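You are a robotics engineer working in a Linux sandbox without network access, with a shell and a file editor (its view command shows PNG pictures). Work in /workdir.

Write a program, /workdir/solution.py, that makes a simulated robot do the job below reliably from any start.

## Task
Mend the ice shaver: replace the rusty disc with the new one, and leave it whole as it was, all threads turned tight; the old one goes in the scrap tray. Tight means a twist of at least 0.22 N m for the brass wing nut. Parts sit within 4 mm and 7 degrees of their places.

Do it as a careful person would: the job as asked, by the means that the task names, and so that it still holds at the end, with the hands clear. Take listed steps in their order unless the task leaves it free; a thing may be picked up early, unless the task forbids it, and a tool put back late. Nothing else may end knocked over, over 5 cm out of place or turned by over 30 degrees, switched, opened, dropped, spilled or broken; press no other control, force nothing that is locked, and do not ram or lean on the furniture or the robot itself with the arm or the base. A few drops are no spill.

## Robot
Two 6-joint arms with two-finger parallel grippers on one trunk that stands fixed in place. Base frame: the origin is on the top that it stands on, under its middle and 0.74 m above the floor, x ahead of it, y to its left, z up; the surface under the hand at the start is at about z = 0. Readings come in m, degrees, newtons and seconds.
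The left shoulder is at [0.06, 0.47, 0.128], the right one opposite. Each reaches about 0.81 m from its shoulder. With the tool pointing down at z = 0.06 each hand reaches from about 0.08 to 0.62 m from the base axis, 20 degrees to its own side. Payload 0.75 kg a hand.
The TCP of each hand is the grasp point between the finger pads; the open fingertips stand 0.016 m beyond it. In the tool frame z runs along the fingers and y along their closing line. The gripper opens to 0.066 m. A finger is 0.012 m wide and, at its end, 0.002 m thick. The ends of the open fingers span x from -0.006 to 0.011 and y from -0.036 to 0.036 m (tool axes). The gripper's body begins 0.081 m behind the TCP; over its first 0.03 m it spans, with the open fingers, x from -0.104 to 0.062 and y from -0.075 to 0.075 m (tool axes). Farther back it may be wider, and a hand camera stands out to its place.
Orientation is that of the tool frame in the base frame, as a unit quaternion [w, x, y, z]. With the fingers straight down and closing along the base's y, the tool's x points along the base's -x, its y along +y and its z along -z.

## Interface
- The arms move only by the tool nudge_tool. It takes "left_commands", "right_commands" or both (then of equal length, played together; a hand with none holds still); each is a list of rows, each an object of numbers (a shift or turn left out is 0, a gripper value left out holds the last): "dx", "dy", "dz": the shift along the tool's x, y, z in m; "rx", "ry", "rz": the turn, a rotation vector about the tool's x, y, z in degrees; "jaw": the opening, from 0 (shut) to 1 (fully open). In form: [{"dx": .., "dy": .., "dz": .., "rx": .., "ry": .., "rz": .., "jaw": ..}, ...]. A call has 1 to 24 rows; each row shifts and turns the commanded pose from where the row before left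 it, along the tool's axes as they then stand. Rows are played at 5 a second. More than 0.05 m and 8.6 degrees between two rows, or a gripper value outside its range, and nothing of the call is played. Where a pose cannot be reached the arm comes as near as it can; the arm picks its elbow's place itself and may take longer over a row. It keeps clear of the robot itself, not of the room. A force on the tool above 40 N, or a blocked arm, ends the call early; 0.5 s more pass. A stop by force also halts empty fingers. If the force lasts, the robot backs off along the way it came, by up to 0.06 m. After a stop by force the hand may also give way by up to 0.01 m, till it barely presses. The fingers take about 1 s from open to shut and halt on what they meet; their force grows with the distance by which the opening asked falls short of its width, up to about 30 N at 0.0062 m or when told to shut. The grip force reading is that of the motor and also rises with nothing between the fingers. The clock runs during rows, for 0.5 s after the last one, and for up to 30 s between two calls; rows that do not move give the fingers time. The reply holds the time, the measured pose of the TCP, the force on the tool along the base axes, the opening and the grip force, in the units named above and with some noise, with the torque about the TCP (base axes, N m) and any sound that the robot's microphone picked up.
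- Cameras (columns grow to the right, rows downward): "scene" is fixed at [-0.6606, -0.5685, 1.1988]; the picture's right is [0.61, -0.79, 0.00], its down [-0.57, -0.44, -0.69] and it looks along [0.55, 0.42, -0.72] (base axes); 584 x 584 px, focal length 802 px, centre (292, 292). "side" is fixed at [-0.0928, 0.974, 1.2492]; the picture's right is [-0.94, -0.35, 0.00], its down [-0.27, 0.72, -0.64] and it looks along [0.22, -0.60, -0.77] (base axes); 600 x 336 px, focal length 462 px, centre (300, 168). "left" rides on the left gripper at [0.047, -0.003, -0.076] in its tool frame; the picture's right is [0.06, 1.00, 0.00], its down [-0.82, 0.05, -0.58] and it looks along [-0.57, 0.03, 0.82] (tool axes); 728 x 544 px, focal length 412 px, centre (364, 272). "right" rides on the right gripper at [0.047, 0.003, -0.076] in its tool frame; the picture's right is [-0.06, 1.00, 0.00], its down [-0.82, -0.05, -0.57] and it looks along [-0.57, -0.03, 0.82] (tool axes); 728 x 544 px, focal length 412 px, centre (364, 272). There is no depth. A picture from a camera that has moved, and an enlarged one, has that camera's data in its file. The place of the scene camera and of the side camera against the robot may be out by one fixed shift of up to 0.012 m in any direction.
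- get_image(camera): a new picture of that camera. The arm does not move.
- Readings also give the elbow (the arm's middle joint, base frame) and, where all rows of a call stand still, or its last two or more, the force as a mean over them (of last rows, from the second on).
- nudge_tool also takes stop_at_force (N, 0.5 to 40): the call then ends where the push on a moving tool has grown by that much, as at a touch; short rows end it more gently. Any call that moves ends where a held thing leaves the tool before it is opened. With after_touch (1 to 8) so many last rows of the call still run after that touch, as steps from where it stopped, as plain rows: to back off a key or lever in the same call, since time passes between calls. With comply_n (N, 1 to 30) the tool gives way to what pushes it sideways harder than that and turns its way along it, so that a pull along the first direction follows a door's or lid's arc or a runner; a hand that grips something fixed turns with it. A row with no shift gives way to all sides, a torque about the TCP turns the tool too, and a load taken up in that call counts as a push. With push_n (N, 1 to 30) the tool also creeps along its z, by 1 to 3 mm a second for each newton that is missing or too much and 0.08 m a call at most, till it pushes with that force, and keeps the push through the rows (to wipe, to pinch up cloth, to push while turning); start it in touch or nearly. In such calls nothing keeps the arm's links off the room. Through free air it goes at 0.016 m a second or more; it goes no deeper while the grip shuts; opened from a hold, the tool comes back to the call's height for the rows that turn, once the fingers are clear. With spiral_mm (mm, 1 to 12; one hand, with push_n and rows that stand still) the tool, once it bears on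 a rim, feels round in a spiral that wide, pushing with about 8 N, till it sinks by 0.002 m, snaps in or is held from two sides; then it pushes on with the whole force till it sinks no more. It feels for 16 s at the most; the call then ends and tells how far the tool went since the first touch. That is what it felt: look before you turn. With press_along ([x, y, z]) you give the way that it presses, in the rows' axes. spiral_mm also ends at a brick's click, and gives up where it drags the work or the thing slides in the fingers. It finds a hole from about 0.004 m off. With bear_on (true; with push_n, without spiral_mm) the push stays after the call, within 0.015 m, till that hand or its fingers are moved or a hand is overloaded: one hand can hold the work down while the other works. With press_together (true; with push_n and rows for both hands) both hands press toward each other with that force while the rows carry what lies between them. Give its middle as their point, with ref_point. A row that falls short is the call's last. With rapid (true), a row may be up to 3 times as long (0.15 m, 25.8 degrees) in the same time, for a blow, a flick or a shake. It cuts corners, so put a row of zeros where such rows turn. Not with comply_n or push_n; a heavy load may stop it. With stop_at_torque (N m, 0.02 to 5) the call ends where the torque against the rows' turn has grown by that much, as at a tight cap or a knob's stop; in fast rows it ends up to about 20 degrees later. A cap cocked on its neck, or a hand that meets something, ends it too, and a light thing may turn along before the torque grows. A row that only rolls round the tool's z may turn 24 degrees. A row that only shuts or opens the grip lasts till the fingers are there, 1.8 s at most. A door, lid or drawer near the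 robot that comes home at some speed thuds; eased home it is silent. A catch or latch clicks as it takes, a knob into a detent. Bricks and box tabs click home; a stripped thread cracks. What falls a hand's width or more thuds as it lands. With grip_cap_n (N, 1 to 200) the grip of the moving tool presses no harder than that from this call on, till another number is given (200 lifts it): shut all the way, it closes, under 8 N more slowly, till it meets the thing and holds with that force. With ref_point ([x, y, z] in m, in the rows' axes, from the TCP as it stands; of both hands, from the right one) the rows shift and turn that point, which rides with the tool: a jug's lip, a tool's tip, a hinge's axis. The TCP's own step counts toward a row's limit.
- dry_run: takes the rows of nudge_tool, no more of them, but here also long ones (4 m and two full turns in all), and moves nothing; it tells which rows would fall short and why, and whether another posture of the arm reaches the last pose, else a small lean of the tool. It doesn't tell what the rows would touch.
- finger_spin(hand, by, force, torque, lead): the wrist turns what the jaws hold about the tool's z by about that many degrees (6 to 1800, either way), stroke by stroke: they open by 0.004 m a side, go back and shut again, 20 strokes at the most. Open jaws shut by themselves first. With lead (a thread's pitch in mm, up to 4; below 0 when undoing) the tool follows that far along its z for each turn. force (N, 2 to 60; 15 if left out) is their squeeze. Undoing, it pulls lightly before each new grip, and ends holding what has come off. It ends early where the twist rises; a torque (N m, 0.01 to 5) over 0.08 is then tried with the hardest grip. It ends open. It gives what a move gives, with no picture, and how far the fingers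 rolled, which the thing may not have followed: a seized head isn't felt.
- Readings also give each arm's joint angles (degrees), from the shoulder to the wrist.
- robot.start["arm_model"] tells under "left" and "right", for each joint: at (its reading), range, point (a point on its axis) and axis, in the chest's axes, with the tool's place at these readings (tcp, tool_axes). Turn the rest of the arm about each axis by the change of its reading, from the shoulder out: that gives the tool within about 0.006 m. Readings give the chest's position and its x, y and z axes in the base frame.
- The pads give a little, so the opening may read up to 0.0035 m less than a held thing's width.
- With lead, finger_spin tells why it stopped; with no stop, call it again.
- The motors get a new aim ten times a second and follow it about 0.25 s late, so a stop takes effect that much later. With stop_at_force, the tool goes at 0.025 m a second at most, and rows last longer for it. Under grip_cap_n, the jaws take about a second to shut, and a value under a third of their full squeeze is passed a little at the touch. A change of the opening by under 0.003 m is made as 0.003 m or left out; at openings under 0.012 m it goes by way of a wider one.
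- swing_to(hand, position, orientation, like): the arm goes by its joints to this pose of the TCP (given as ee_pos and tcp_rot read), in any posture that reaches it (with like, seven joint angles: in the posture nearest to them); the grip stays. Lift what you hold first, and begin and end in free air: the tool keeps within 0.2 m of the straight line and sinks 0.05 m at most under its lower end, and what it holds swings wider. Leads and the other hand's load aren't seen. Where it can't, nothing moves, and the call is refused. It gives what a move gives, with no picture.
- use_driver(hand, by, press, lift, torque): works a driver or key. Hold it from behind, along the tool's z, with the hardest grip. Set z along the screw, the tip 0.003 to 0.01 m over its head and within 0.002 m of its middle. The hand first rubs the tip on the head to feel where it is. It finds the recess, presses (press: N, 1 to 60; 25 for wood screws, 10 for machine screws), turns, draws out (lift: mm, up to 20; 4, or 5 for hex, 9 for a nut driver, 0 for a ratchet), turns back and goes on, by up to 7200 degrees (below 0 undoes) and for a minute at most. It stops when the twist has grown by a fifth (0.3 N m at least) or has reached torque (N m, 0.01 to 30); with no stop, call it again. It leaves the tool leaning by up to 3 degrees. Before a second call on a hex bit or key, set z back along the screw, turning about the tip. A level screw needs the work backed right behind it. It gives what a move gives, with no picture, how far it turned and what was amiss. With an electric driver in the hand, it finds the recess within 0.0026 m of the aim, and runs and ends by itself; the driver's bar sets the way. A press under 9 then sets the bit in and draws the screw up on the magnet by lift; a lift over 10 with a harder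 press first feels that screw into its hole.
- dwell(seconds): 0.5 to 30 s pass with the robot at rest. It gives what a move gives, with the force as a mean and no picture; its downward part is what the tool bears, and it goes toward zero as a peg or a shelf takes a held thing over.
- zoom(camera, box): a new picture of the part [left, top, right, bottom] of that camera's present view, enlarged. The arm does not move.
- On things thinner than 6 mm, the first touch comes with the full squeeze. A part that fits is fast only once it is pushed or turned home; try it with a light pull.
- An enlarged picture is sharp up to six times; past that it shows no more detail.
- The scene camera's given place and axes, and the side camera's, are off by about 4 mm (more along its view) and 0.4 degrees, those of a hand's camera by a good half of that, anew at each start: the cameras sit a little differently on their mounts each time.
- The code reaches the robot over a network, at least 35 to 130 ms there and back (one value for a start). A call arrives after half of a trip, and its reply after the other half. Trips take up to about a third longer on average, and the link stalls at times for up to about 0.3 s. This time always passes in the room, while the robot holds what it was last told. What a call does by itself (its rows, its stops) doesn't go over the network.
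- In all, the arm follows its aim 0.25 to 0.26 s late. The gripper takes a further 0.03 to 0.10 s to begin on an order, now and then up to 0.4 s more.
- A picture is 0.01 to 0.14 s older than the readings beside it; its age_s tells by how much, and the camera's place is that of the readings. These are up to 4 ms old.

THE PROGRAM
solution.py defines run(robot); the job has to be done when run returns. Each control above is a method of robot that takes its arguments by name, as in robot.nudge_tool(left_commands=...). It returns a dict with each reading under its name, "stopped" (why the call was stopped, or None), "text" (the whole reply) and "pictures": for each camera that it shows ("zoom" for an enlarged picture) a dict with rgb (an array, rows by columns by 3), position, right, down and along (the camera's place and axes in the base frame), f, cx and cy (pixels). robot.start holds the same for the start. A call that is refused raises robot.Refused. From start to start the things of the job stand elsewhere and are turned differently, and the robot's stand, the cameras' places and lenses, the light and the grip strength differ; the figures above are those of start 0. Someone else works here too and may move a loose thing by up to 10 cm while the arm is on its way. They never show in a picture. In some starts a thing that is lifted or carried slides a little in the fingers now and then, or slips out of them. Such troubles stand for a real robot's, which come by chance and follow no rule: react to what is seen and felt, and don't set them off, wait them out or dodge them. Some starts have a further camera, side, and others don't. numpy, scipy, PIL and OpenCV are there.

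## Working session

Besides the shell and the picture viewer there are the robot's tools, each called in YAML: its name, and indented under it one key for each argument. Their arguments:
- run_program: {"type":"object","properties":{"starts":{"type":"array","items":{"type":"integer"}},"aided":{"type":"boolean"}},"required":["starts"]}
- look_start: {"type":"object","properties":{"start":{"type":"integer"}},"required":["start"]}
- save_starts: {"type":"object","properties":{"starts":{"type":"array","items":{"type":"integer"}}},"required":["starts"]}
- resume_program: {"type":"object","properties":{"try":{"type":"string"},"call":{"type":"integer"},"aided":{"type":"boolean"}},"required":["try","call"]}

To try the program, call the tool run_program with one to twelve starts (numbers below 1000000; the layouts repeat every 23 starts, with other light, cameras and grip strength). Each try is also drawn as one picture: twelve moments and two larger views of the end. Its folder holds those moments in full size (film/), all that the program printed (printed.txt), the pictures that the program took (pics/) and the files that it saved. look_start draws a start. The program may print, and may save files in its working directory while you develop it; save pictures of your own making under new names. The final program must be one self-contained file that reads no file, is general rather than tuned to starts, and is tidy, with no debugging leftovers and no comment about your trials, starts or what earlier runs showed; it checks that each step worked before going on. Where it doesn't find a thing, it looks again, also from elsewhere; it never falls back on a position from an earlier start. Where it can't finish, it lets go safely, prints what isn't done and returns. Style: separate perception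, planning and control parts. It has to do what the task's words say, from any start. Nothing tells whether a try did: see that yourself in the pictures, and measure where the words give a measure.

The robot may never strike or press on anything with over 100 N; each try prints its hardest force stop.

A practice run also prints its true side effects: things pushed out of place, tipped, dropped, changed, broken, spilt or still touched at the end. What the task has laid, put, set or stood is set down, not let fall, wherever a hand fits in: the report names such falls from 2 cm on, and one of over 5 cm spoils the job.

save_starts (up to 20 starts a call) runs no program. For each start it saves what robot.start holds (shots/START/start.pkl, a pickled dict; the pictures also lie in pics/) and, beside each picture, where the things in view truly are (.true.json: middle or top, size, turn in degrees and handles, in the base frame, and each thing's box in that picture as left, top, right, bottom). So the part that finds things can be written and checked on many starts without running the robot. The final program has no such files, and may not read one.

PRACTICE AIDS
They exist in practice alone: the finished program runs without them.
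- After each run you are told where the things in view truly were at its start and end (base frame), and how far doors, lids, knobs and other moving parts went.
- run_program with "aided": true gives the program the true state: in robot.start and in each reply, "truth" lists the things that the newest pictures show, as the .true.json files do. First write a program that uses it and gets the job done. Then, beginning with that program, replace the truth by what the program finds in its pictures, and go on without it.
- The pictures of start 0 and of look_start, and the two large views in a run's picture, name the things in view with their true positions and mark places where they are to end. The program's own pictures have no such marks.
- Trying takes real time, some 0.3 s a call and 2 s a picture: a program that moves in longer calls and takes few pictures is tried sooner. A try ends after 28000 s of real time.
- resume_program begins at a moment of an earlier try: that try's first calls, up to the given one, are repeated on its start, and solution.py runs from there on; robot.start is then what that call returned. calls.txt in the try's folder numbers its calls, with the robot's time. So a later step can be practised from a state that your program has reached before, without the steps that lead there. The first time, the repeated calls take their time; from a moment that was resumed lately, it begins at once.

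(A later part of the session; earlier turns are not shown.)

```bash
cd /workdir && cat src/70_worker.py src/80_job.py
```

```text
class Worker:
    """The handling of parts: each skill looks before it acts, and checks what it did."""

    HOVER, CLOSE = 0.09, 0.03
    FEELERS = np.array([(0, 0, 0), (0, 0, 0), (0, 1, 0), (0, -1, 0), (1, 0, 0), (-1, 0, 0)]) * 0.8 * MM

    def __init__(self, bench, eyes, planner):
        self.bench, self.eyes, self.planner = bench, eyes, planner

    def travel(self, arm, goal):
        if norm((goal - arm.tool)[:2, 3]) > 0.1:
            arm.anchor = np.eye(4)
        for leg in self.planner.route(arm, goal):
            arm.follow(leg)
        if arm.load and not self.holds(arm, arm.load.name):
            raise Failure(f"the {arm.load.name} has slipped out")

    def tour(self, arm):
        """Pause where the hand is, and then at each lookout that it can get to."""
        yield
        for lookout in self.planner.lookouts(arm):
            try:
                self.travel(arm, lookout)
            except Failure:
                continue
            yield

    def leads(self, arm, name):
        """Pause each time the bench has a likely place for a thing."""
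        if name in self.bench.bodies:
            yield
        for _ in self.tour(arm):
            for picture in [arm.picture(), *self.eyes.overview()]:
                if self.eyes.spot(picture, name, arm.foot, 0.6):
                    self.bench.unsure.add(name)
                    yield
                    break

    def find(self, arm, name, view):
        """Measure a thing on the table from the pose that view() gives; search for it if it is not there."""
        for _ in self.leads(arm, name):
            self.travel(arm, view())
            if self.eyes.locate(arm, name):
                return
        raise Failure(f"the {name} is not to be found")

    def look(self, arm, name):
        if self.bench.in_shaver(name):
            self.eyes.measure(arm, name)
        elif not self.eyes.locate(arm, name):
            raise Failure(f"the {name} is not where it was")

    @staticmethod
    def holds(arm, name):
        return abs(arm.width - PARTS[name].width) < 4 * MM

    def straddle(self, arm, name):
        """Bring the open fingers round a part."""
        def over(height):
            return raised(self.bench.pose(name) @ self.planner.grip_for(arm, name), height)

        arm.jaws(PARTS[name].opening)
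        if not self.bench.in_shaver(name):
            self.find(arm, name, lambda: over(self.HOVER))
        for _ in range(4):
            self.travel(arm, over(self.CLOSE))
            self.look(arm, name)
            goal = over(0)
            miss = difference(raised(goal, self.CLOSE), arm.tool)
            if norm(miss[:2]) < 0.01 and norm(miss[3:]) < 15:
                arm.settle(raised(goal, self.CLOSE - 4 * MM), across=1.2 * MM, along=2 * MM)
                if not arm.feel_to(raised(goal, 2 * MM), 8 * MM):
                    raise Failure(f"the fingers met something at the {name}")
                return arm.settle(goal)
        raise Failure(f"the {name} does not stay in its place")

    def close_on(self, arm, name):
        arm.jaws(0)
        if not self.holds(arm, name):
            raise Failure(f"the fingers did not close on the {name} as they should")

    def lift(self, arm, name):
        """Lift the gripped part clear, and see how it lies in the fingers."""
        in_shaver = self.bench.in_shaver(name)
        arm.take(name, self.bench.bodies.pop(name).pose)
        if in_shaver:
            rise = height_of(PARTS[name].home) + PARTS[name].entry + 0.012 - height_of(arm.carried)
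            if not arm.feel_to(raised(arm.tool, rise), 7 * MM):
                self.release(arm)
                raise Failure(f"the {name} sticks")
            self.eyes.measure(arm, name)
        else:
            arm.move(raised(arm.tool, 0.05), step=0.012)
            self.eyes.check_load(arm)

    def pick(self, arm, name):
        self.straddle(arm, name)
        self.close_on(arm, name)
        self.lift(arm, name)

    def release(self, arm):
        """Let go of a part that has come to rest, and draw the hand up."""
        name = arm.load.name
        arm.relax()
        self.bench.put(name, arm.carried)
        arm.load = None
        arm.jaws(PARTS[name].opening)
        arm.move(raised(arm.tool, 0.045), step=0.009)

    def lay_down(self, arm, place):
        """Lower the held part until it touches down at a place, and let go."""
        name = arm.load.name
        arm.move(raised(place, 0.012) @ inverse(arm.load.pose), step=0.012)
        arm.settle(raised(place, 0.008) @ inverse(arm.load.pose), across=2 * MM, along=2 * MM)
        touched = not arm.feel_to(raised(place, -0.012) @ inverse(arm.load.pose), 2.5 * MM)
        if not touched or height_of(arm.carried) > height_of(place) + 5 * MM:
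            raise Failure(f"the {name} did not touch down where it should")
        self.release(arm)
        self.look(arm, name)

    def park(self, arm, taker=None):
        """Lay the held part on a free spot of the table."""
        for _ in self.tour(arm):
            self.eyes.check_load(arm)
            place = self.planner.parking(arm, taker)
            if place is not None:
                self.travel(arm, raised(place, 0.05) @ inverse(arm.load.pose))
                self.eyes.check_load(arm)
                return self.lay_down(arm, place)
        raise Failure(f"no room on the table for the {arm.load.name}")

    def lower_in(self, arm, seat, top, bottom):
        """Line the held part up at one height over a seat, and ease it down to another."""
        name = arm.load.name

        def tool(height, feeler):
            return shifted(raised(seat, height), feeler) @ inverse(arm.load.pose)

        for feeler in self.FEELERS:
            arm.settle(tool(top, feeler))
            self.eyes.measure(arm, name)
            arm.settle(tool(top, feeler), across=0.4 * MM)
            arm.feel_to(tool(bottom or -6 * MM, feeler), 2 * MM)
            arm.relax()
            height = height_of(self.eyes.measure(arm, name)) - height_of(seat)
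            if height < bottom + (3 * MM if bottom else 1.5 * MM):
                return
            arm.move(raised(arm.tool, top - height), step=5 * MM, free=False)
        raise Failure(f"the {name} does not go in")

    def insert(self, arm):
        """Put the held part in its place in the shaver."""
        name = arm.load.name
        part, seat = PARTS[name], self.planner.seat_for(arm)
        self.travel(arm, raised(seat, part.entry + 0.02) @ inverse(arm.load.pose))
        self.eyes.measure(arm, name)
        if part.mate:
            self.lower_in(arm, self.planner.meeting(name, seat), part.entry + 3 * MM, part.gate)
        self.lower_in(arm, seat, part.gate or part.entry + 3 * MM, 0)
        self.release(arm)
        self.eyes.measure(arm, name)

    def check_grip(self, arm):
        """Where the held part has slid too far in the fingers to be fitted, lay it down."""
        name = arm.load.name
        offset, tilt = norm(arm.load.pose[:2, 3]), 180 - tilt_of(arm.load.pose)
        if tilt > 12 or name in NUTS and (offset > 1.5 * MM or tilt > 4):
            self.park(arm)
            raise Failure(f"the {name} lay askew in the fingers")

    def back_off(self, arm):
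        """Stop pushing, take note of a part that has slipped out, and draw the hand up."""
        arm.relax()
        if arm.load and not self.holds(arm, arm.load.name):
            name, frame = arm.load.name, arm.carried
            arm.load = None
            self.bench.put(name, PARTS[name].home if over_shaver(frame) else levelled(frame))
            self.bench.unsure.add(name)
        if not arm.load and arm.width < 0.03:
            arm.jaws(arm.width + 0.025)
        if height_of(arm.tool) < 0.25:
            arm.feel_to(raised(arm.tool, 0.04), 0.01)


class NutDriver:
    """Turns the wing nuts, half a turn at a stroke."""

    PLAY = 22  # a nut lags by this much, until its wings bear on the fingers
    TIGHT = 0.36  # N m; well above the 0.22 asked for, as the reading is rough

    def __init__(self, worker, arm):
        self.worker, self.arm = worker, arm
        self.bench, self.eyes = worker.bench, worker.eyes

    def rise(self, name):
        """How far a nut stands above its seat."""
        return height_of(self.bench.pose(name)) - height_of(PARTS[name].home)

    def on_stud(self, name, rise, heading):
        """The pose of the tool on a nut."""
        return raised(PARTS[name].home, rise) @ pose(yaw=heading - HEADING) @ PARTS[name].grips[0]

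    def turn(self, name, angle, **options):
        """Turn the gripped nut, and keep track of where that takes it."""
        arm, start = self.arm, self.arm.joints[5]
        try:
            arm.roll(angle, **options)
        finally:
            rise = max(0.0, self.rise(name) + PITCH * (arm.joints[5] - start) / 360)
            yaw = heading_of(arm.tool) - HEADING - np.sign(angle) * self.PLAY
            self.bench.put(name, raised(PARTS[name].home, rise) @ pose(yaw=yaw))

    def wind_back(self, name, heading, look):
        """Open the fingers and bring them to where the next stroke begins."""
        arm = self.arm
        arm.relax()
        arm.jaws(PARTS[name].opening)
        arm.roll(heading - heading_of(arm.tool))
        if look:
            self.eyes.measure(arm, name)
        arm.settle(self.on_stud(name, self.rise(name), heading))

    def yields(self):
        """Whether the gripped nut follows a light pull."""
        arm, before = self.arm, height_of(self.arm.tool)
        arm.relax()
        arm.move(raised(arm.tool, 2.5 * MM), free=False)
        return height_of(arm.tool) > before + 1.5 * MM

    def unscrew(self, name):
        """Take a nut off its stud; it stays in the fingers."""
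        arm = self.arm
        self.worker.straddle(arm, name)
        for stroke in range(24):
            self.worker.close_on(arm, name)
            self.turn(name, STROKE[1] - heading_of(arm.tool))
            if self.rise(name) > PARTS[name].entry - 1.5 * MM and self.yields():
                return self.worker.lift(arm, name)
            self.wind_back(name, STROKE[0], look=stroke % 4 == 0)
        raise Failure(f"the {name} does not come off")

    def start_thread(self):
        """Set the held nut on its stud and turn it until the thread has caught."""
        arm, name = self.arm, self.arm.load.name
        entry = PARTS[name].entry

        def tool(rise, feeler):
            upright = self.on_stud(name, rise, STROKE[1])
            return shifted(upright, position(raised(PARTS[name].home, rise) - upright @ arm.load.pose) + feeler)

        self.worker.travel(arm, tool(entry + 0.02, 0))
        self.eyes.measure(arm, name)
        for feeler in self.worker.FEELERS:
            arm.settle(tool(entry + 3 * MM, feeler))
            self.eyes.measure(arm, name)
            self.worker.check_grip(arm)
            arm.settle(tool(entry + 3 * MM, feeler), across=0.4 * MM)
            arm.feel_to(tool(entry - 8 * MM, feeler), 1.5 * MM)
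            arm.roll(STROKE[0] - STROKE[1], stop_at_torque=self.TIGHT)
            frame = arm.carried
            if not self.yields():
                self.bench.put(name, frame)
                arm.load = None
                return self.turn(name, -1)
            arm.move(raised(arm.tool, 5 * MM))
            arm.roll(STROKE[1] - STROKE[0])
        raise Failure(f"the thread of the {name} does not catch")

    def fast_stroke(self, name):
        """One stroke while the nut runs free; False if it met resistance."""
        self.worker.close_on(self.arm, name)
        try:
            self.turn(name, STROKE[0] - heading_of(self.arm.tool), stop_at_torque=self.TIGHT)
        except Stopped:
            return False
        return True

    def slow_stroke(self, name):
        """One stroke in small steps; True once the nut is tight."""
        arm = self.arm
        arm.roll(6)
        arm.roll(-6)
        idle = arm.steady_twist()
        self.worker.close_on(arm, name)
        while heading_of(arm.tool) > STROKE[0]:
            self.turn(name, -4 if arm.twist - idle > 0.12 else -10)
            if arm.twist - idle > self.TIGHT and arm.steady_twist() - idle > self.TIGHT:
                return True
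        return False

    def screw_down(self, name):
        """With the fingers round a nut on its stud, turn it until it is tight."""
        arm, free = self.arm, True
        for stroke in range(24):
            self.wind_back(name, STROKE[1], look=stroke % 4 == 0 or self.rise(name) < 1.5 * PITCH)
            if free and self.rise(name) > 0.9 * PITCH:
                free = self.fast_stroke(name)
            elif self.slow_stroke(name):
                arm.take(name, self.bench.bodies.pop(name).pose)
                self.worker.release(arm)
                return self.eyes.measure(arm, name)
        raise Failure(f"the {name} does not get tight")


# =============================================================================
# The job
# =============================================================================

def views(*rows):
    return [pose(row[:3], down(*row[3:])) for row in rows]


# Poses from which each hand sees the shaver: x, y, z, heading and lean.
VIEWS = {"left": views((0.03, 0.13, 0.31, -80, 0), (0.10, 0.06, 0.28, -130, 0), (-0.03, 0.10, 0.29, -40, 0),
                       (0.12, 0.0, 0.27, -180, 0), (0.03, 0.17, 0.20, -100, 10), (0.0, 0.04, 0.29, -90, 0)),
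         "right": views((0.16, -0.25, 0.27, 90, 0), (0.10, -0.18, 0.26, 115, 10), (0.02, -0.22, 0.22, 90, 30),
                        (0.17, -0.15, 0.16, 135, 35))}
WATCH, = views((0.16, -0.30, 0.25, 118, 30))


class Job:
    """The steps of the job.  Each can be begun again from whatever state a failure has left."""

    TRIES = 5

    def __init__(self, robot):
        self.link, self.bench = Link(robot), Bench()
        self.left, self.right = self.link.arms
        self.eyes, self.planner = Eyes(self.link, self.bench), Planner(self.bench, self.link.arms)
        self.worker = Worker(self.bench, self.eyes, self.planner)
        self.driver = NutDriver(self.worker, self.left)

    def steps(self):
        steps = [("find the shaver", self.find_shaver), ("calibrate the hands", self.calibrate),
                 ("look over the table", self.survey)]
        steps += [(f"take off the {name}", partial(self.take_off, name)) for name in (*reversed(STACK), OLD_DISC)]
        steps += [(f"put the {OLD_DISC} in the {TRAY}", self.scrap)]
        steps += [(f"fit the {name}", partial(self.fasten if name in NUTS else self.put_on, name))
                  for name in (NEW_DISC, *STACK)]
        return steps + [("check the shaver", self.check)]

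    def find_shaver(self):
        for _ in self.worker.tour(self.left):
            pictures = self.eyes.overview()
            if self.eyes.find_shaver(pictures):
                for name, centre in ((LEAFLET, (0.3, 0.2, 0)), (TRAY, self.right.foot)):
                    any(self.eyes.spot(picture, name, np.array(centre), 0.55) for picture in self.eyes.overview())
                return
        raise Failure("the shaver is not to be found")

    def calibrate(self):
        self.worker.travel(self.right, WATCH)
        for arm in self.left, self.right:
            self.worker.travel(arm, VIEWS[arm.side][0])
            for width in (0.03, OPENING):
                arm.jaws(width)
                self.eyes.sight_fingers(arm)
            self.eyes.sight_shaver(arm)
            for view in VIEWS[arm.side][1:]:
                self.worker.travel(arm, view)
                self.eyes.sight_shaver(arm)
            if len(arm.calibration.sightings) < 3:
                raise Failure(f"the {arm.side} hand does not see the shaver")
            self.worker.travel(arm, WATCH if arm is self.right else VIEWS[arm.side][0])

    def watch(self):
        """Have the right hand's camera watch the shaver."""
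        if not self.eyes.watcher:
            self.worker.travel(self.right, WATCH)
            self.right.jaws(OPENING)
            if self.eyes.sight_shaver(self.right):
                self.eyes.watcher = self.right

    def survey(self):
        """Find the new disc, and where the table is free."""
        self.eyes.note_ground(self.eyes.overview())
        for count, _ in enumerate(self.worker.tour(self.left)):
            picture = self.left.picture()
            for name in {LEAFLET, NEW_DISC} - self.bench.bodies.keys():
                self.eyes.spot(picture, name, self.left.foot, 0.6)
            self.eyes.note_ground([picture])
            if count >= 4 and {LEAFLET, NEW_DISC} <= self.bench.bodies.keys():
                break
        if NEW_DISC not in self.bench.bodies:
            raise Failure(f"the {NEW_DISC} is not to be found")

    def take_off(self, name):
        self.watch()
        if self.bench.in_shaver(name):
            self.driver.unscrew(name) if name in NUTS else self.worker.pick(self.left, name)
        if self.left.load:
            self.worker.park(self.left, taker=self.right if name == OLD_DISC else None)

    def scrap(self):
        arm, worker = self.right, self.worker

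        def over_tray(height):
            tray = levelled(self.bench.pose(TRAY))
            places = [raised(tray, height) @ pose(yaw=yaw) for yaw in (0, 180)]
            return min(places, key=lambda place: abs(arm.posture_for(place @ inverse(arm.load.pose))[5]))

        self.eyes.watcher = None
        worker.travel(self.left, next(self.planner.lookouts(self.left)))
        if not arm.load:
            worker.find(arm, TRAY, lambda: pose(position(self.bench.pose(TRAY)) + [0, -0.05, 0.16], down(90)))
            worker.pick(arm, OLD_DISC)
        worker.find(arm, TRAY, lambda: over_tray(0.04) @ inverse(arm.load.pose))
        self.eyes.check_load(arm)
        arm.settle(over_tray(0.035) @ inverse(arm.load.pose), across=2 * MM, along=3 * MM)
        worker.lay_down(arm, over_tray(3 * MM))

    def seated(self, name):
        """Whether a part, as last measured, is at home in the shaver."""
        if not self.bench.in_shaver(name):
            return False
        part, frame = PARTS[name], self.bench.pose(name)
        miss = difference(frame, part.home)
        askew = name not in NUTS and abs(wrap(yaw_of(frame), min(part.period, 90))) > 6 and name != DRUM
        return norm(miss[:2]) < 3.3 * MM and abs(miss[2]) < 1.5 * MM and tilt_of(frame) < 3 and not askew

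    def put_on(self, name):
        self.watch()
        if not self.left.load:
            self.worker.pick(self.left, name)
        self.worker.insert(self.left)
        if not self.seated(name):
            raise Failure(f"the {name} does not sit right")

    def fasten(self, name):
        self.watch()
        if self.bench.in_shaver(name):
            self.worker.straddle(self.left, name)
        else:
            if not self.left.load:
                self.worker.pick(self.left, name)
            self.driver.start_thread()
        self.driver.screw_down(name)
        if not self.seated(name):
            self.driver.unscrew(name)
            raise Failure(f"the {name} jammed before it was down")

    def check(self):
        self.worker.travel(self.left, VIEWS["left"][0])
        self.eyes.measure(self.left, WHEEL)
        amiss = [name for name in (NEW_DISC, *STACK) if not self.seated(name)]
        if amiss:
            raise Failure(f"out of place: {', '.join(amiss)}")

    def back_off(self):
        """After a failure: stop pushing, take note of a lost part, and draw the working hands up."""
        for arm in self.link.arms:
            if arm is not self.eyes.watcher:
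                self.worker.back_off(arm)

    def attempt(self, step):
        for _ in range(self.TRIES):
            try:
                step()
                return True
            except Failure as failure:
                print(f"    {failure}")
                self.back_off()
        return False

    def give_up(self):
        """Lay down whatever the hands hold."""
        for arm in self.link.arms:
            self.attempt(lambda: arm.load and self.worker.park(arm))

    def do(self):
        steps = self.steps()
        for index, (title, step) in enumerate(steps):
            print(title)
            if not self.attempt(step):
                self.give_up()
                print("Not done: " + "; ".join(title for title, _ in steps[index:]))
                return
        print("Done.")


def run(robot):
    Job(robot).do()
```

```bash
cd /workdir && cat src/30_vision.py src/40_calib.py
```

```text
# =============================================================================
# Perception
# =============================================================================

class Picture:
    """One picture with its pinhole camera."""

    def __init__(self, data, camera=None):
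        self.rgb = data["rgb"].astype(np.float32)
        self.focal = float(data["f"])
        self.centre = np.array([data["cx"], data["cy"]]) - 0.5
        self.size = np.array(self.rgb.shape[1::-1])
        axes = Rotation.from_matrix(np.c_[data["right"], data["down"], data["along"]]).as_matrix()
        self.camera = pose(data["position"], axes) if camera is None else camera
        self._blurred, self._likeness = {}, {}

    @property
    def eye(self):
        return self.camera[:3, 3]

    def seen_from(self, camera):
        """The same picture with its camera at another pose."""
        other = copy.copy(self)
        other.camera = camera
        return other

    def project(self, points):
        local = (points - self.eye) @ self.camera[:3, :3]
        return self.centre + self.focal * local[..., :2] / np.maximum(local[..., 2:], 1e-4)

    def rays(self, pixels):
        local = np.c_[(pixels - self.centre) / self.focal, np.ones(len(pixels))]
        return unit(local @ self.camera[:3, :3].T)

    def shows(self, pixels, margin=3):
        return ((pixels > margin) & (pixels < self.size - 1 - margin)).all(-1)

    def colours(self, pixels, blur):
        """Colours at a two-dimensional array of pixel positions."""
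        if blur not in self._blurred:
            self._blurred[blur] = cv2.GaussianBlur(self.rgb, (0, 0), blur)
        return cv2.remap(self._blurred[blur], pixels.astype(np.float32), None,
                         cv2.INTER_LINEAR, borderMode=cv2.BORDER_REPLICATE)

    def likeness(self, material):
        """How much each pixel looks like a material (0 to 1), whatever the light."""
        if material not in self._likeness:
            red, green, blue = np.moveaxis(np.log(cv2.GaussianBlur(self.rgb, (0, 0), 0.8) + 8), -1, 0)
            tints = np.stack([red - green, green - blue, green], -1)
            wood = tints[::3, ::3][((tints > (0, 0.27, 4.2)) & (tints < (0.4, 0.7, 5.6))).all(-1)[::3, ::3]]
            mean, spread = TINTS[material]
            centre = mean + (np.median(wood, axis=0) if len(wood) > 500 else np.array([0.19, 0.4, 5.0]))
            distance = (((tints - centre) / spread) ** 2).sum(-1)
            self._likeness[material] = (1 / (1 + (distance / 6) ** 3)).astype(np.float32)
        return self._likeness[material]

    def pixel_grid(self, cell, margin=0):
        """The middles of square cells that tile the picture and a margin of cells round it."""
        columns, rows = (np.arange(-margin, count + margin) for count in self.size // cell)
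        return (np.stack(np.meshgrid(columns, rows), -1) + 0.5) * cell - 0.5


Body = namedtuple("Body", "solids pose")
Hits = namedtuple("Hits", "distance normal material")
Edges = namedtuple("Edges", "point normal contrast weight owner")
Support = namedtuple("Support", "share count")


def cast(bodies, eye, rays):
    """What each ray meets first."""
    distance = np.where(rays[:, 2] < -1e-3, -eye[2] / np.minimum(rays[:, 2], -1e-3), 5.0)
    normal = np.tile(UP, (len(rays), 1))
    material = np.full(len(rays), WOOD)
    for body in bodies:
        origin = apply(inverse(body.pose), eye)
        local = rays @ body.pose[:3, :3]
        offsets = np.array([solid.centre for solid in body.solids]) - origin
        reach = (offsets ** 2).sum(1) - np.array([solid.radius for solid in body.solids]) ** 2
        close = offsets @ local.T > np.where(reach > 0, np.sqrt(np.abs(reach)), -np.inf)[:, None]
        for solid, mask in zip(body.solids, close):
            index = np.flatnonzero(mask)
            if len(index):
                found, facing = solid.hit(origin, local[index])
                nearer = found < distance[index]
                index = index[nearer]
                distance[index], material[index] = found[nearer], solid.material
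                normal[index] = facing[nearer] @ body.pose[:3, :3].T
    return Hits(distance, normal, material)


def outline(picture, bodies, spacing):
    """Points along all edges of the bodies, with their directions, weights and owners."""
    rows = []
    for owner, body in enumerate(bodies):
        eye = apply(inverse(body.pose), picture.eye)
        for solid in body.solids:
            if solid.trust > 0:
                point, tangent = solid.edges(eye, spacing * norm(solid.centre - eye) / picture.focal)
                rows.append((apply(body.pose, point), tangent @ body.pose[:3, :3].T,
                             np.full(len(point), solid.trust), np.full(len(point), owner)))
    return [np.concatenate(column) for column in zip(*rows)]


def visible_edges(picture, bodies, others, spacing=5.0):
    """The edges of the bodies that the picture should show, and their index in the outline."""
    points, tangents, weights, owners = outline(picture, bodies, spacing)
    pixels = picture.project(points)
    along = (picture.project(points + 1e-4 * tangents) - pixels) / 1e-4
    depth = np.linalg.norm(points - picture.eye, axis=1)
    weights = weights * np.minimum(1, np.linalg.norm(along, axis=1) * depth / picture.focal)
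    scene = list(bodies) + list(others)
    index = np.flatnonzero(picture.shows(pixels))
    index = index[cast(scene, picture.eye, picture.rays(pixels[index])).distance > depth[index] - 0.3 * MM]
    normals = unit(along[index] @ [[0, 1], [-1, 0]])
    before, after = (cast(scene, picture.eye, picture.rays(pixels[index] + side * normals))
                     for side in (-1.5, 1.5))
    crease = (before.normal * after.normal).sum(1) < 0.7
    step = np.abs(before.distance - after.distance) > 5 * MM + 12 * depth[index] / picture.focal
    differs = before.material != after.material
    covered = np.minimum(before.distance, after.distance) < depth[index] - 12 * MM
    keep = (crease | step | differs) & ~covered
    weights = weights[index] * CLARITY[before.material, after.material]
    keep &= weights > 0
    edges = (points[index], normals, CONTRAST[before.material, after.material], weights, owners[index])
    return Edges(*(column[keep] for column in edges)), index[keep]


def edge_response(picture, pixels, edges, offsets, blur):
    """How much the picture looks like each edge, at offsets across it (0 to 1)."""
    step = offsets[1] - offsets[0]
    across = np.r_[offsets[0] - step, offsets, offsets[-1] + step]
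    line = pixels[:, None] + across[:, None] * edges.normal[:, None]
    sideways = 1.5 * edges.normal[:, None] @ [[0, 1], [-1, 0]]
    colours = sum(picture.colours(line + k * sideways, blur) for k in (-1, 0, 1)) / 3
    slope = (colours[:, 2:] - colours[:, :-2]) / (2 * step) * np.hypot(blur, 0.8)
    slope = slope / (colours.mean((1, 2))[:, None, None] + 40)
    size = np.linalg.norm(slope, axis=2)
    agreement = np.einsum("nsc,nc->ns", slope, edges.contrast) / (size + 1e-9)
    signed = np.abs(edges.contrast).sum(1, keepdims=True) > 0
    size = size * np.where(signed, np.clip(0.45 + 0.9 * agreement, 0.05, 1), 1)
    return size / (size + 0.07)


def edge_candidates(picture, edges, reach, count=4):
    """The likeliest offsets of each edge in the picture, and their strengths."""
    step = max(0.5, reach / 16)
    offsets = np.arange(-reach - step, reach + 1.5 * step, step)
    response = edge_response(picture, picture.project(edges.point), edges, offsets, max(0.6, step))
    left, middle, right = response[:, :-2], response[:, 1:-1], response[:, 2:]
    peaks = np.where((middle > left) & (middle >= right) & (middle > 0.16), middle, 0)
    exact = offsets[1:-1] + step * 0.5 * (left - right) / np.minimum(left - 2 * middle + right, -1e-6)
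    best = np.argsort(-peaks, axis=1)[:, :count]
    strength = np.take_along_axis(peaks, best, 1)
    return np.where(strength > 0, np.take_along_axis(exact, best, 1), 0), strength


def edge_jacobian(picture, edges, pivot):
    """Pixels that each edge moves across itself per unit of a twist about pivot."""
    local = (edges.point - picture.eye) @ picture.camera[:3, :3]
    gradient = np.c_[edges.normal, -(edges.normal * local[:, :2]).sum(1) / local[:, 2]]
    gradient = (gradient * picture.focal / local[:, 2:]) @ picture.camera[:3, :3].T
    return np.c_[gradient, np.radians(np.cross(edges.point - pivot, gradient))]


def weigh_candidates(misses, strength, width):
    """Soft choice among the candidates of each edge; weak or distant ones count for little."""
    likelihood = strength ** 2 * np.exp(-0.5 * (misses / width) ** 2)
    return likelihood / (likelihood.sum(1, keepdims=True) + 0.04)


class Mover:
    """Bodies and cameras that a fit may move as one.

    freedom is a 6 x n matrix; each column is a twist about pivot of one standard deviation.
    """

    def __init__(self, pivot, freedom, bodies=(), pictures=()):
        self.pivot, self.freedom = np.array(pivot, float), np.asarray(freedom, float)
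        self.bodies, self.pictures = list(bodies), list(pictures)
        self.amount = np.zeros(self.freedom.shape[1])
        self.spread = self.freedom @ self.freedom.T

    @property
    def motion(self):
        return motion(self.freedom @ self.amount, self.pivot)


def loose(shift, angle):
    """Freedom to shift and turn every way; each is one value or one for each axis."""
    return np.diag(np.r_[np.broadcast_to(shift, 3), np.broadcast_to(angle, 3)])


def moved(frame, movers):
    for mover in reversed(movers):
        frame = mover.motion @ frame
    return frame


def fit(pictures, scene, names, movers, reach=6.0):
    """Move the movers until the named bodies of the scene match the pictures.

    reach is how many pixels the first guess may be off.  Returns for each name the
    share of its edges that was found and how many were expected.
    """
    stages = [max(reach / 2 ** k, 2.5) for k in range(max(0, int(np.ceil(np.log2(reach / 2.5)))) + 1)]
    bounds = np.cumsum([len(mover.amount) for mover in movers])[:-1]
    for stage in stages + [2.5]:
        bodies = {name: Body(body.solids, moved(body.pose, [m for m in movers if name in m.bodies]))
                  for name, body in scene.items()}
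        rows = []
        for picture in pictures:
            view = picture.seen_from(moved(picture.camera, [m for m in movers if picture in m.pictures]))
            edges, _ = visible_edges(view, [bodies[name] for name in names],
                                     [body for name, body in bodies.items() if name not in names])
            if len(edges.point):
                blocks = []
                for mover in movers:
                    sign = np.array([(name in mover.bodies) - (picture in mover.pictures) for name in names])
                    jacobian = edge_jacobian(view, edges, apply(mover.motion, mover.pivot))
                    blocks.append(sign[edges.owner, None] * (jacobian @ mover.freedom))
                rows.append((np.hstack(blocks), *edge_candidates(view, edges, stage), edges.weight, edges.owner))
        if not rows:
            return {name: Support(0.0, 0.0) for name in names}
        jacobian, offsets, strength, weight, owner = map(np.concatenate, zip(*rows))
        amount = np.concatenate([mover.amount for mover in movers])
        change = np.zeros_like(amount)
        for width in np.geomspace(stage / 2, max(stage / 5, 0.6), 10):
            misses = offsets - (jacobian @ change)[:, None]
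            shares = weigh_candidates(misses, strength, width) * weight[:, None] / (width + 1.5) ** 2
            information = jacobian.T @ (jacobian * shares.sum(1)[:, None]) + np.eye(len(amount))
            change = np.linalg.solve(information, jacobian.T @ (shares * offsets).sum(1) - amount)
        covariance = np.linalg.inv(information)
        for mover, index in zip(movers, np.split(np.arange(len(amount)), bounds)):
            mover.amount = (amount + change)[index]
            mover.spread = mover.freedom @ covariance[np.ix_(index, index)] @ mover.freedom.T
    found = weight * (np.where(np.abs(misses) < 1.2, strength, 0).max(1) > 0.25)
    expected = [weight[owner == k].sum() for k in range(len(names))]
    return {name: Support(found[owner == k].sum() / (expected[k] + 1e-9), expected[k])
            for k, name in enumerate(names)}


def overall(supports):
    """The supports of several bodies taken together."""
    count = sum(support.count for support in supports)
    return Support(sum(support.share * support.count for support in supports) / (count + 1e-9), count)


def materials_at(picture, bodies, pixels):
    return cast(bodies, picture.eye, picture.rays(pixels.reshape(-1, 2))).material.reshape(pixels.shape[:2])


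def aim_at_red(picture, bodies, others, reach, cell=6):
    """Turn of the camera that lays the drawn red paint over the red in the picture."""
    margin = int(reach / cell) + 1
    inner, outer = picture.pixel_grid(cell), picture.pixel_grid(cell, margin)
    seen = cv2.resize(picture.likeness(RED), inner.shape[1::-1], interpolation=cv2.INTER_AREA)
    seen = (seen - 0.4) * (materials_at(picture, others, inner) == WOOD)
    drawn = materials_at(picture, bodies, outer) == RED
    scores = cv2.matchTemplate(cv2.GaussianBlur(np.float32(drawn), (0, 0), 1), np.float32(seen), cv2.TM_CCORR)
    shift = (margin - np.array(np.unravel_index(scores.argmax(), scores.shape))[::-1]) * cell
    middle = outer[drawn].mean(0) if drawn.any() else picture.centre
    drawn_ray, seen_ray = picture.rays(np.array([middle, middle + shift]))
    return motion(np.r_[0, 0, 0, np.degrees(np.cross(seen_ray, drawn_ray))], picture.eye)


def placed(frame, bodies):
    return [Body(body.solids, frame @ body.pose) for body in bodies]


def corners_of(bodies):
    return np.vstack([apply(body.pose, solid.corners) for body in bodies for solid in body.solids])


def centre_of(body):
    corners = corners_of([body])
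    return (corners.min(0) + corners.max(0)) / 2


def hidden_by(picture, bodies, rim=0):
    """The pixels that the bodies cover, with a rim of so many more."""
    covered = np.uint8(materials_at(picture, bodies, picture.pixel_grid(4)) != WOOD)
    covered = cv2.resize(covered, tuple(picture.size), interpolation=cv2.INTER_NEAREST)
    return cv2.dilate(covered, np.ones((2 * rim + 1, 2 * rim + 1))) > 0


class ColourSearch:
    """Looks for a thing by its colours, in the part of a picture that known bodies leave free."""

    def __init__(self, picture, known):
        self.picture, self.free = picture, ~hidden_by(picture, known)
        self.maps = {}

    def evidence(self, material, points):
        """Above zero where a point shows the material, below where it shows another, zero where it is hidden."""
        if material not in self.maps:
            self.maps[material] = np.pad(self.free * (self.picture.likeness(material) - 0.3), 1)
        pixels = np.clip(self.picture.project(points) + 1.5, 0, self.picture.size + 1).astype(int)
        return self.maps[material][pixels[..., 1], pixels[..., 0]]

    def scores(self, bodies, shifts, detail):
        """For each shift of the bodies: how well their colours match and differ from what is round them."""
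        picture = self.picture
        pixels = np.clip(picture.project(corners_of(bodies)), -picture.size, 2 * picture.size)
        low, high = pixels.min(0), pixels.max(0)
        ticks = np.linspace(1.15 * low - 0.15 * high, 1.15 * high - 0.15 * low, detail)
        rays = picture.rays(np.stack(np.meshgrid(*ticks.T), -1).reshape(-1, 2))
        hits = cast(bodies, picture.eye, rays)
        points = picture.eye + hits.distance[:, None] * rays
        inside = hits.material != WOOD
        size = 1 + 2 * (detail // 14)
        around = (cv2.dilate(np.uint8(inside).reshape(detail, detail), np.ones((size, size))).ravel() > 0) & ~inside
        if not around.any():
            return np.zeros(len(shifts))
        total = -self.evidence(np.bincount(hits.material[inside]).argmax(), points[around] + shifts[:, None]).mean(1)
        for material in TINTS.keys() & set(hits.material[inside]):
            own = self.evidence(material, points[hits.material == material] + shifts[:, None])
            total += 1.3 * own.sum(1) / inside.sum()
        return total

    def scan(self, thing, rests, places, detail):
        """The best score at each place, with the pose that gives it."""
        middle = places[np.linalg.norm(places - np.median(places, axis=0), axis=1).argmin()]
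        table = np.array([self.scores(placed(shifted(rest, middle), thing), places - middle, detail) for rest in rests])
        return table.max(0), [shifted(rests[best], place) for best, place in zip(table.argmax(0), places)]

    def candidates(self, thing, period, centre, reach, rest=np.eye(4)):
        """Up to three likely poses of a thing (bodies in its own axes) within reach of centre, the best first."""
        size = np.linalg.norm(corners_of(placed(rest, thing))[:, :2], axis=1).max()
        step = np.clip(size / 4, 6 * MM, 0.02)
        places = grid(centre * [1, 1, 0], reach, step)
        places = places[self.picture.shows(self.picture.project(places), -0.1 * self.picture.size[0])]
        found = []
        if len(places):
            coarse, fine = ([pose(yaw=yaw) @ rest for yaw in wrap(np.arange(0, period, by), period)] for by in (22.5, 7.5))
            scores, _ = self.scan(thing, coarse, places, 16)
            while len(found) < 3 and scores.max() > 0.2:
                peak = places[scores.argmax()]
                scores[np.linalg.norm(places - peak, axis=1) < size] = 0
                close, poses = self.scan(thing, fine, grid(peak, 1.34 * step, step / 3), 44)
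                found.append((close.max(), poses[close.argmax()]))
        return [frame for _, frame in sorted(found, key=lambda candidate: -candidate[0])]


class Calibration:
    """Where a hand and its camera truly are, in the shaver's axes, for given joint readings.

    It learns the joints' zero errors and sag, the robot's stand and the camera's
    mount from the pictures in which the shaver was found.
    """

    ZEROS, SAG, STAND, MOUNT = slice(0, 6), slice(6, 12), slice(12, 18), slice(18, 24)
    NOISE = np.diag(np.repeat([0.25 * MM, 0.07], 3) ** 2)

    def __init__(self, chain, mount):
        self.chain, self.first_mount, self.first_stand = chain, mount, np.eye(4)
        self.prior = np.diag(np.r_[np.full(6, 3.0), 0, 1, 1, 0, 2, 0, 0.012, 0.012, 1.5 * MM, 0.3, 0.3, 0.7,
                                   np.full(3, 2.2 * MM), np.full(3, 0.15)] ** 2 + 1e-12)
        self.values, self.spread = np.zeros(24), self.prior.copy()
        self.sightings = []

    @property
    def stand(self):
        """The pose of the robot's base."""
        return motion(self.values[self.STAND], np.zeros(3)) @ self.first_stand

    @property
    def mount(self):
        """The pose of the camera in the tool's axes."""
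        return motion(self.values[self.MOUNT], self.first_mount[:3, 3]) @ self.first_mount

    def set_mount(self, mount, spread):
        self.first_mount, self.values[self.MOUNT] = mount, 0
        self.prior[self.MOUNT, self.MOUNT] = spread + 0.5 * self.NOISE
        self.update()

    def levers(self, joints):
        """The lever of the hand's weight about each joint."""
        tool, points, axes = self.chain.links(joints)
        return (np.cross(apply(tool, [0, 0, -0.1]) - points, -UP) * axes).sum(1)

    def links(self, joints):
        tool, points, axes = self.chain.links(joints + self.values[self.ZEROS] + self.values[self.SAG] * self.levers(joints))
        stand = self.stand
        return stand @ tool, apply(stand, points), axes @ stand[:3, :3].T

    def tool(self, joints):
        return self.links(joints)[0]

    def camera(self, joints):
        return self.tool(joints) @ self.mount

    def sensitivity(self, joints):
        """The camera's pose, and its twist per unit of each value."""
        tool, points, axes = self.links(joints)
        camera = tool @ self.mount
        by_joint = twists(points, axes, camera[:3, 3])
        by_stand = np.c_[np.eye(6, 3), twists(self.values[self.STAND][:3], np.eye(3), camera[:3, 3])]
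        return camera, np.c_[by_joint, by_joint * self.levers(joints), by_stand, np.kron(np.eye(2), tool[:3, :3])]

    def learn(self, joints, camera, spread):
        self.sightings = self.sightings[:12] + self.sightings[12:][-24:] + [(joints, camera, spread + self.NOISE)]
        self.update()

    def update(self):
        """Fit the values to all sightings; those that disagree with the rest count for less."""
        for settled in (False, True, True):
            information = np.linalg.inv(self.prior)
            pull = -information @ self.values
            for joints, seen, spread in self.sightings:
                camera, matrix = self.sensitivity(joints)
                miss, weight = difference(seen, camera), np.linalg.inv(spread)
                if settled:
                    weight = weight / (1 + miss @ weight @ miss / 20)
                information, pull = information + matrix.T @ weight @ matrix, pull + matrix.T @ weight @ miss
            self.spread = np.linalg.inv(information)
            self.values = self.values + self.spread @ pull
```

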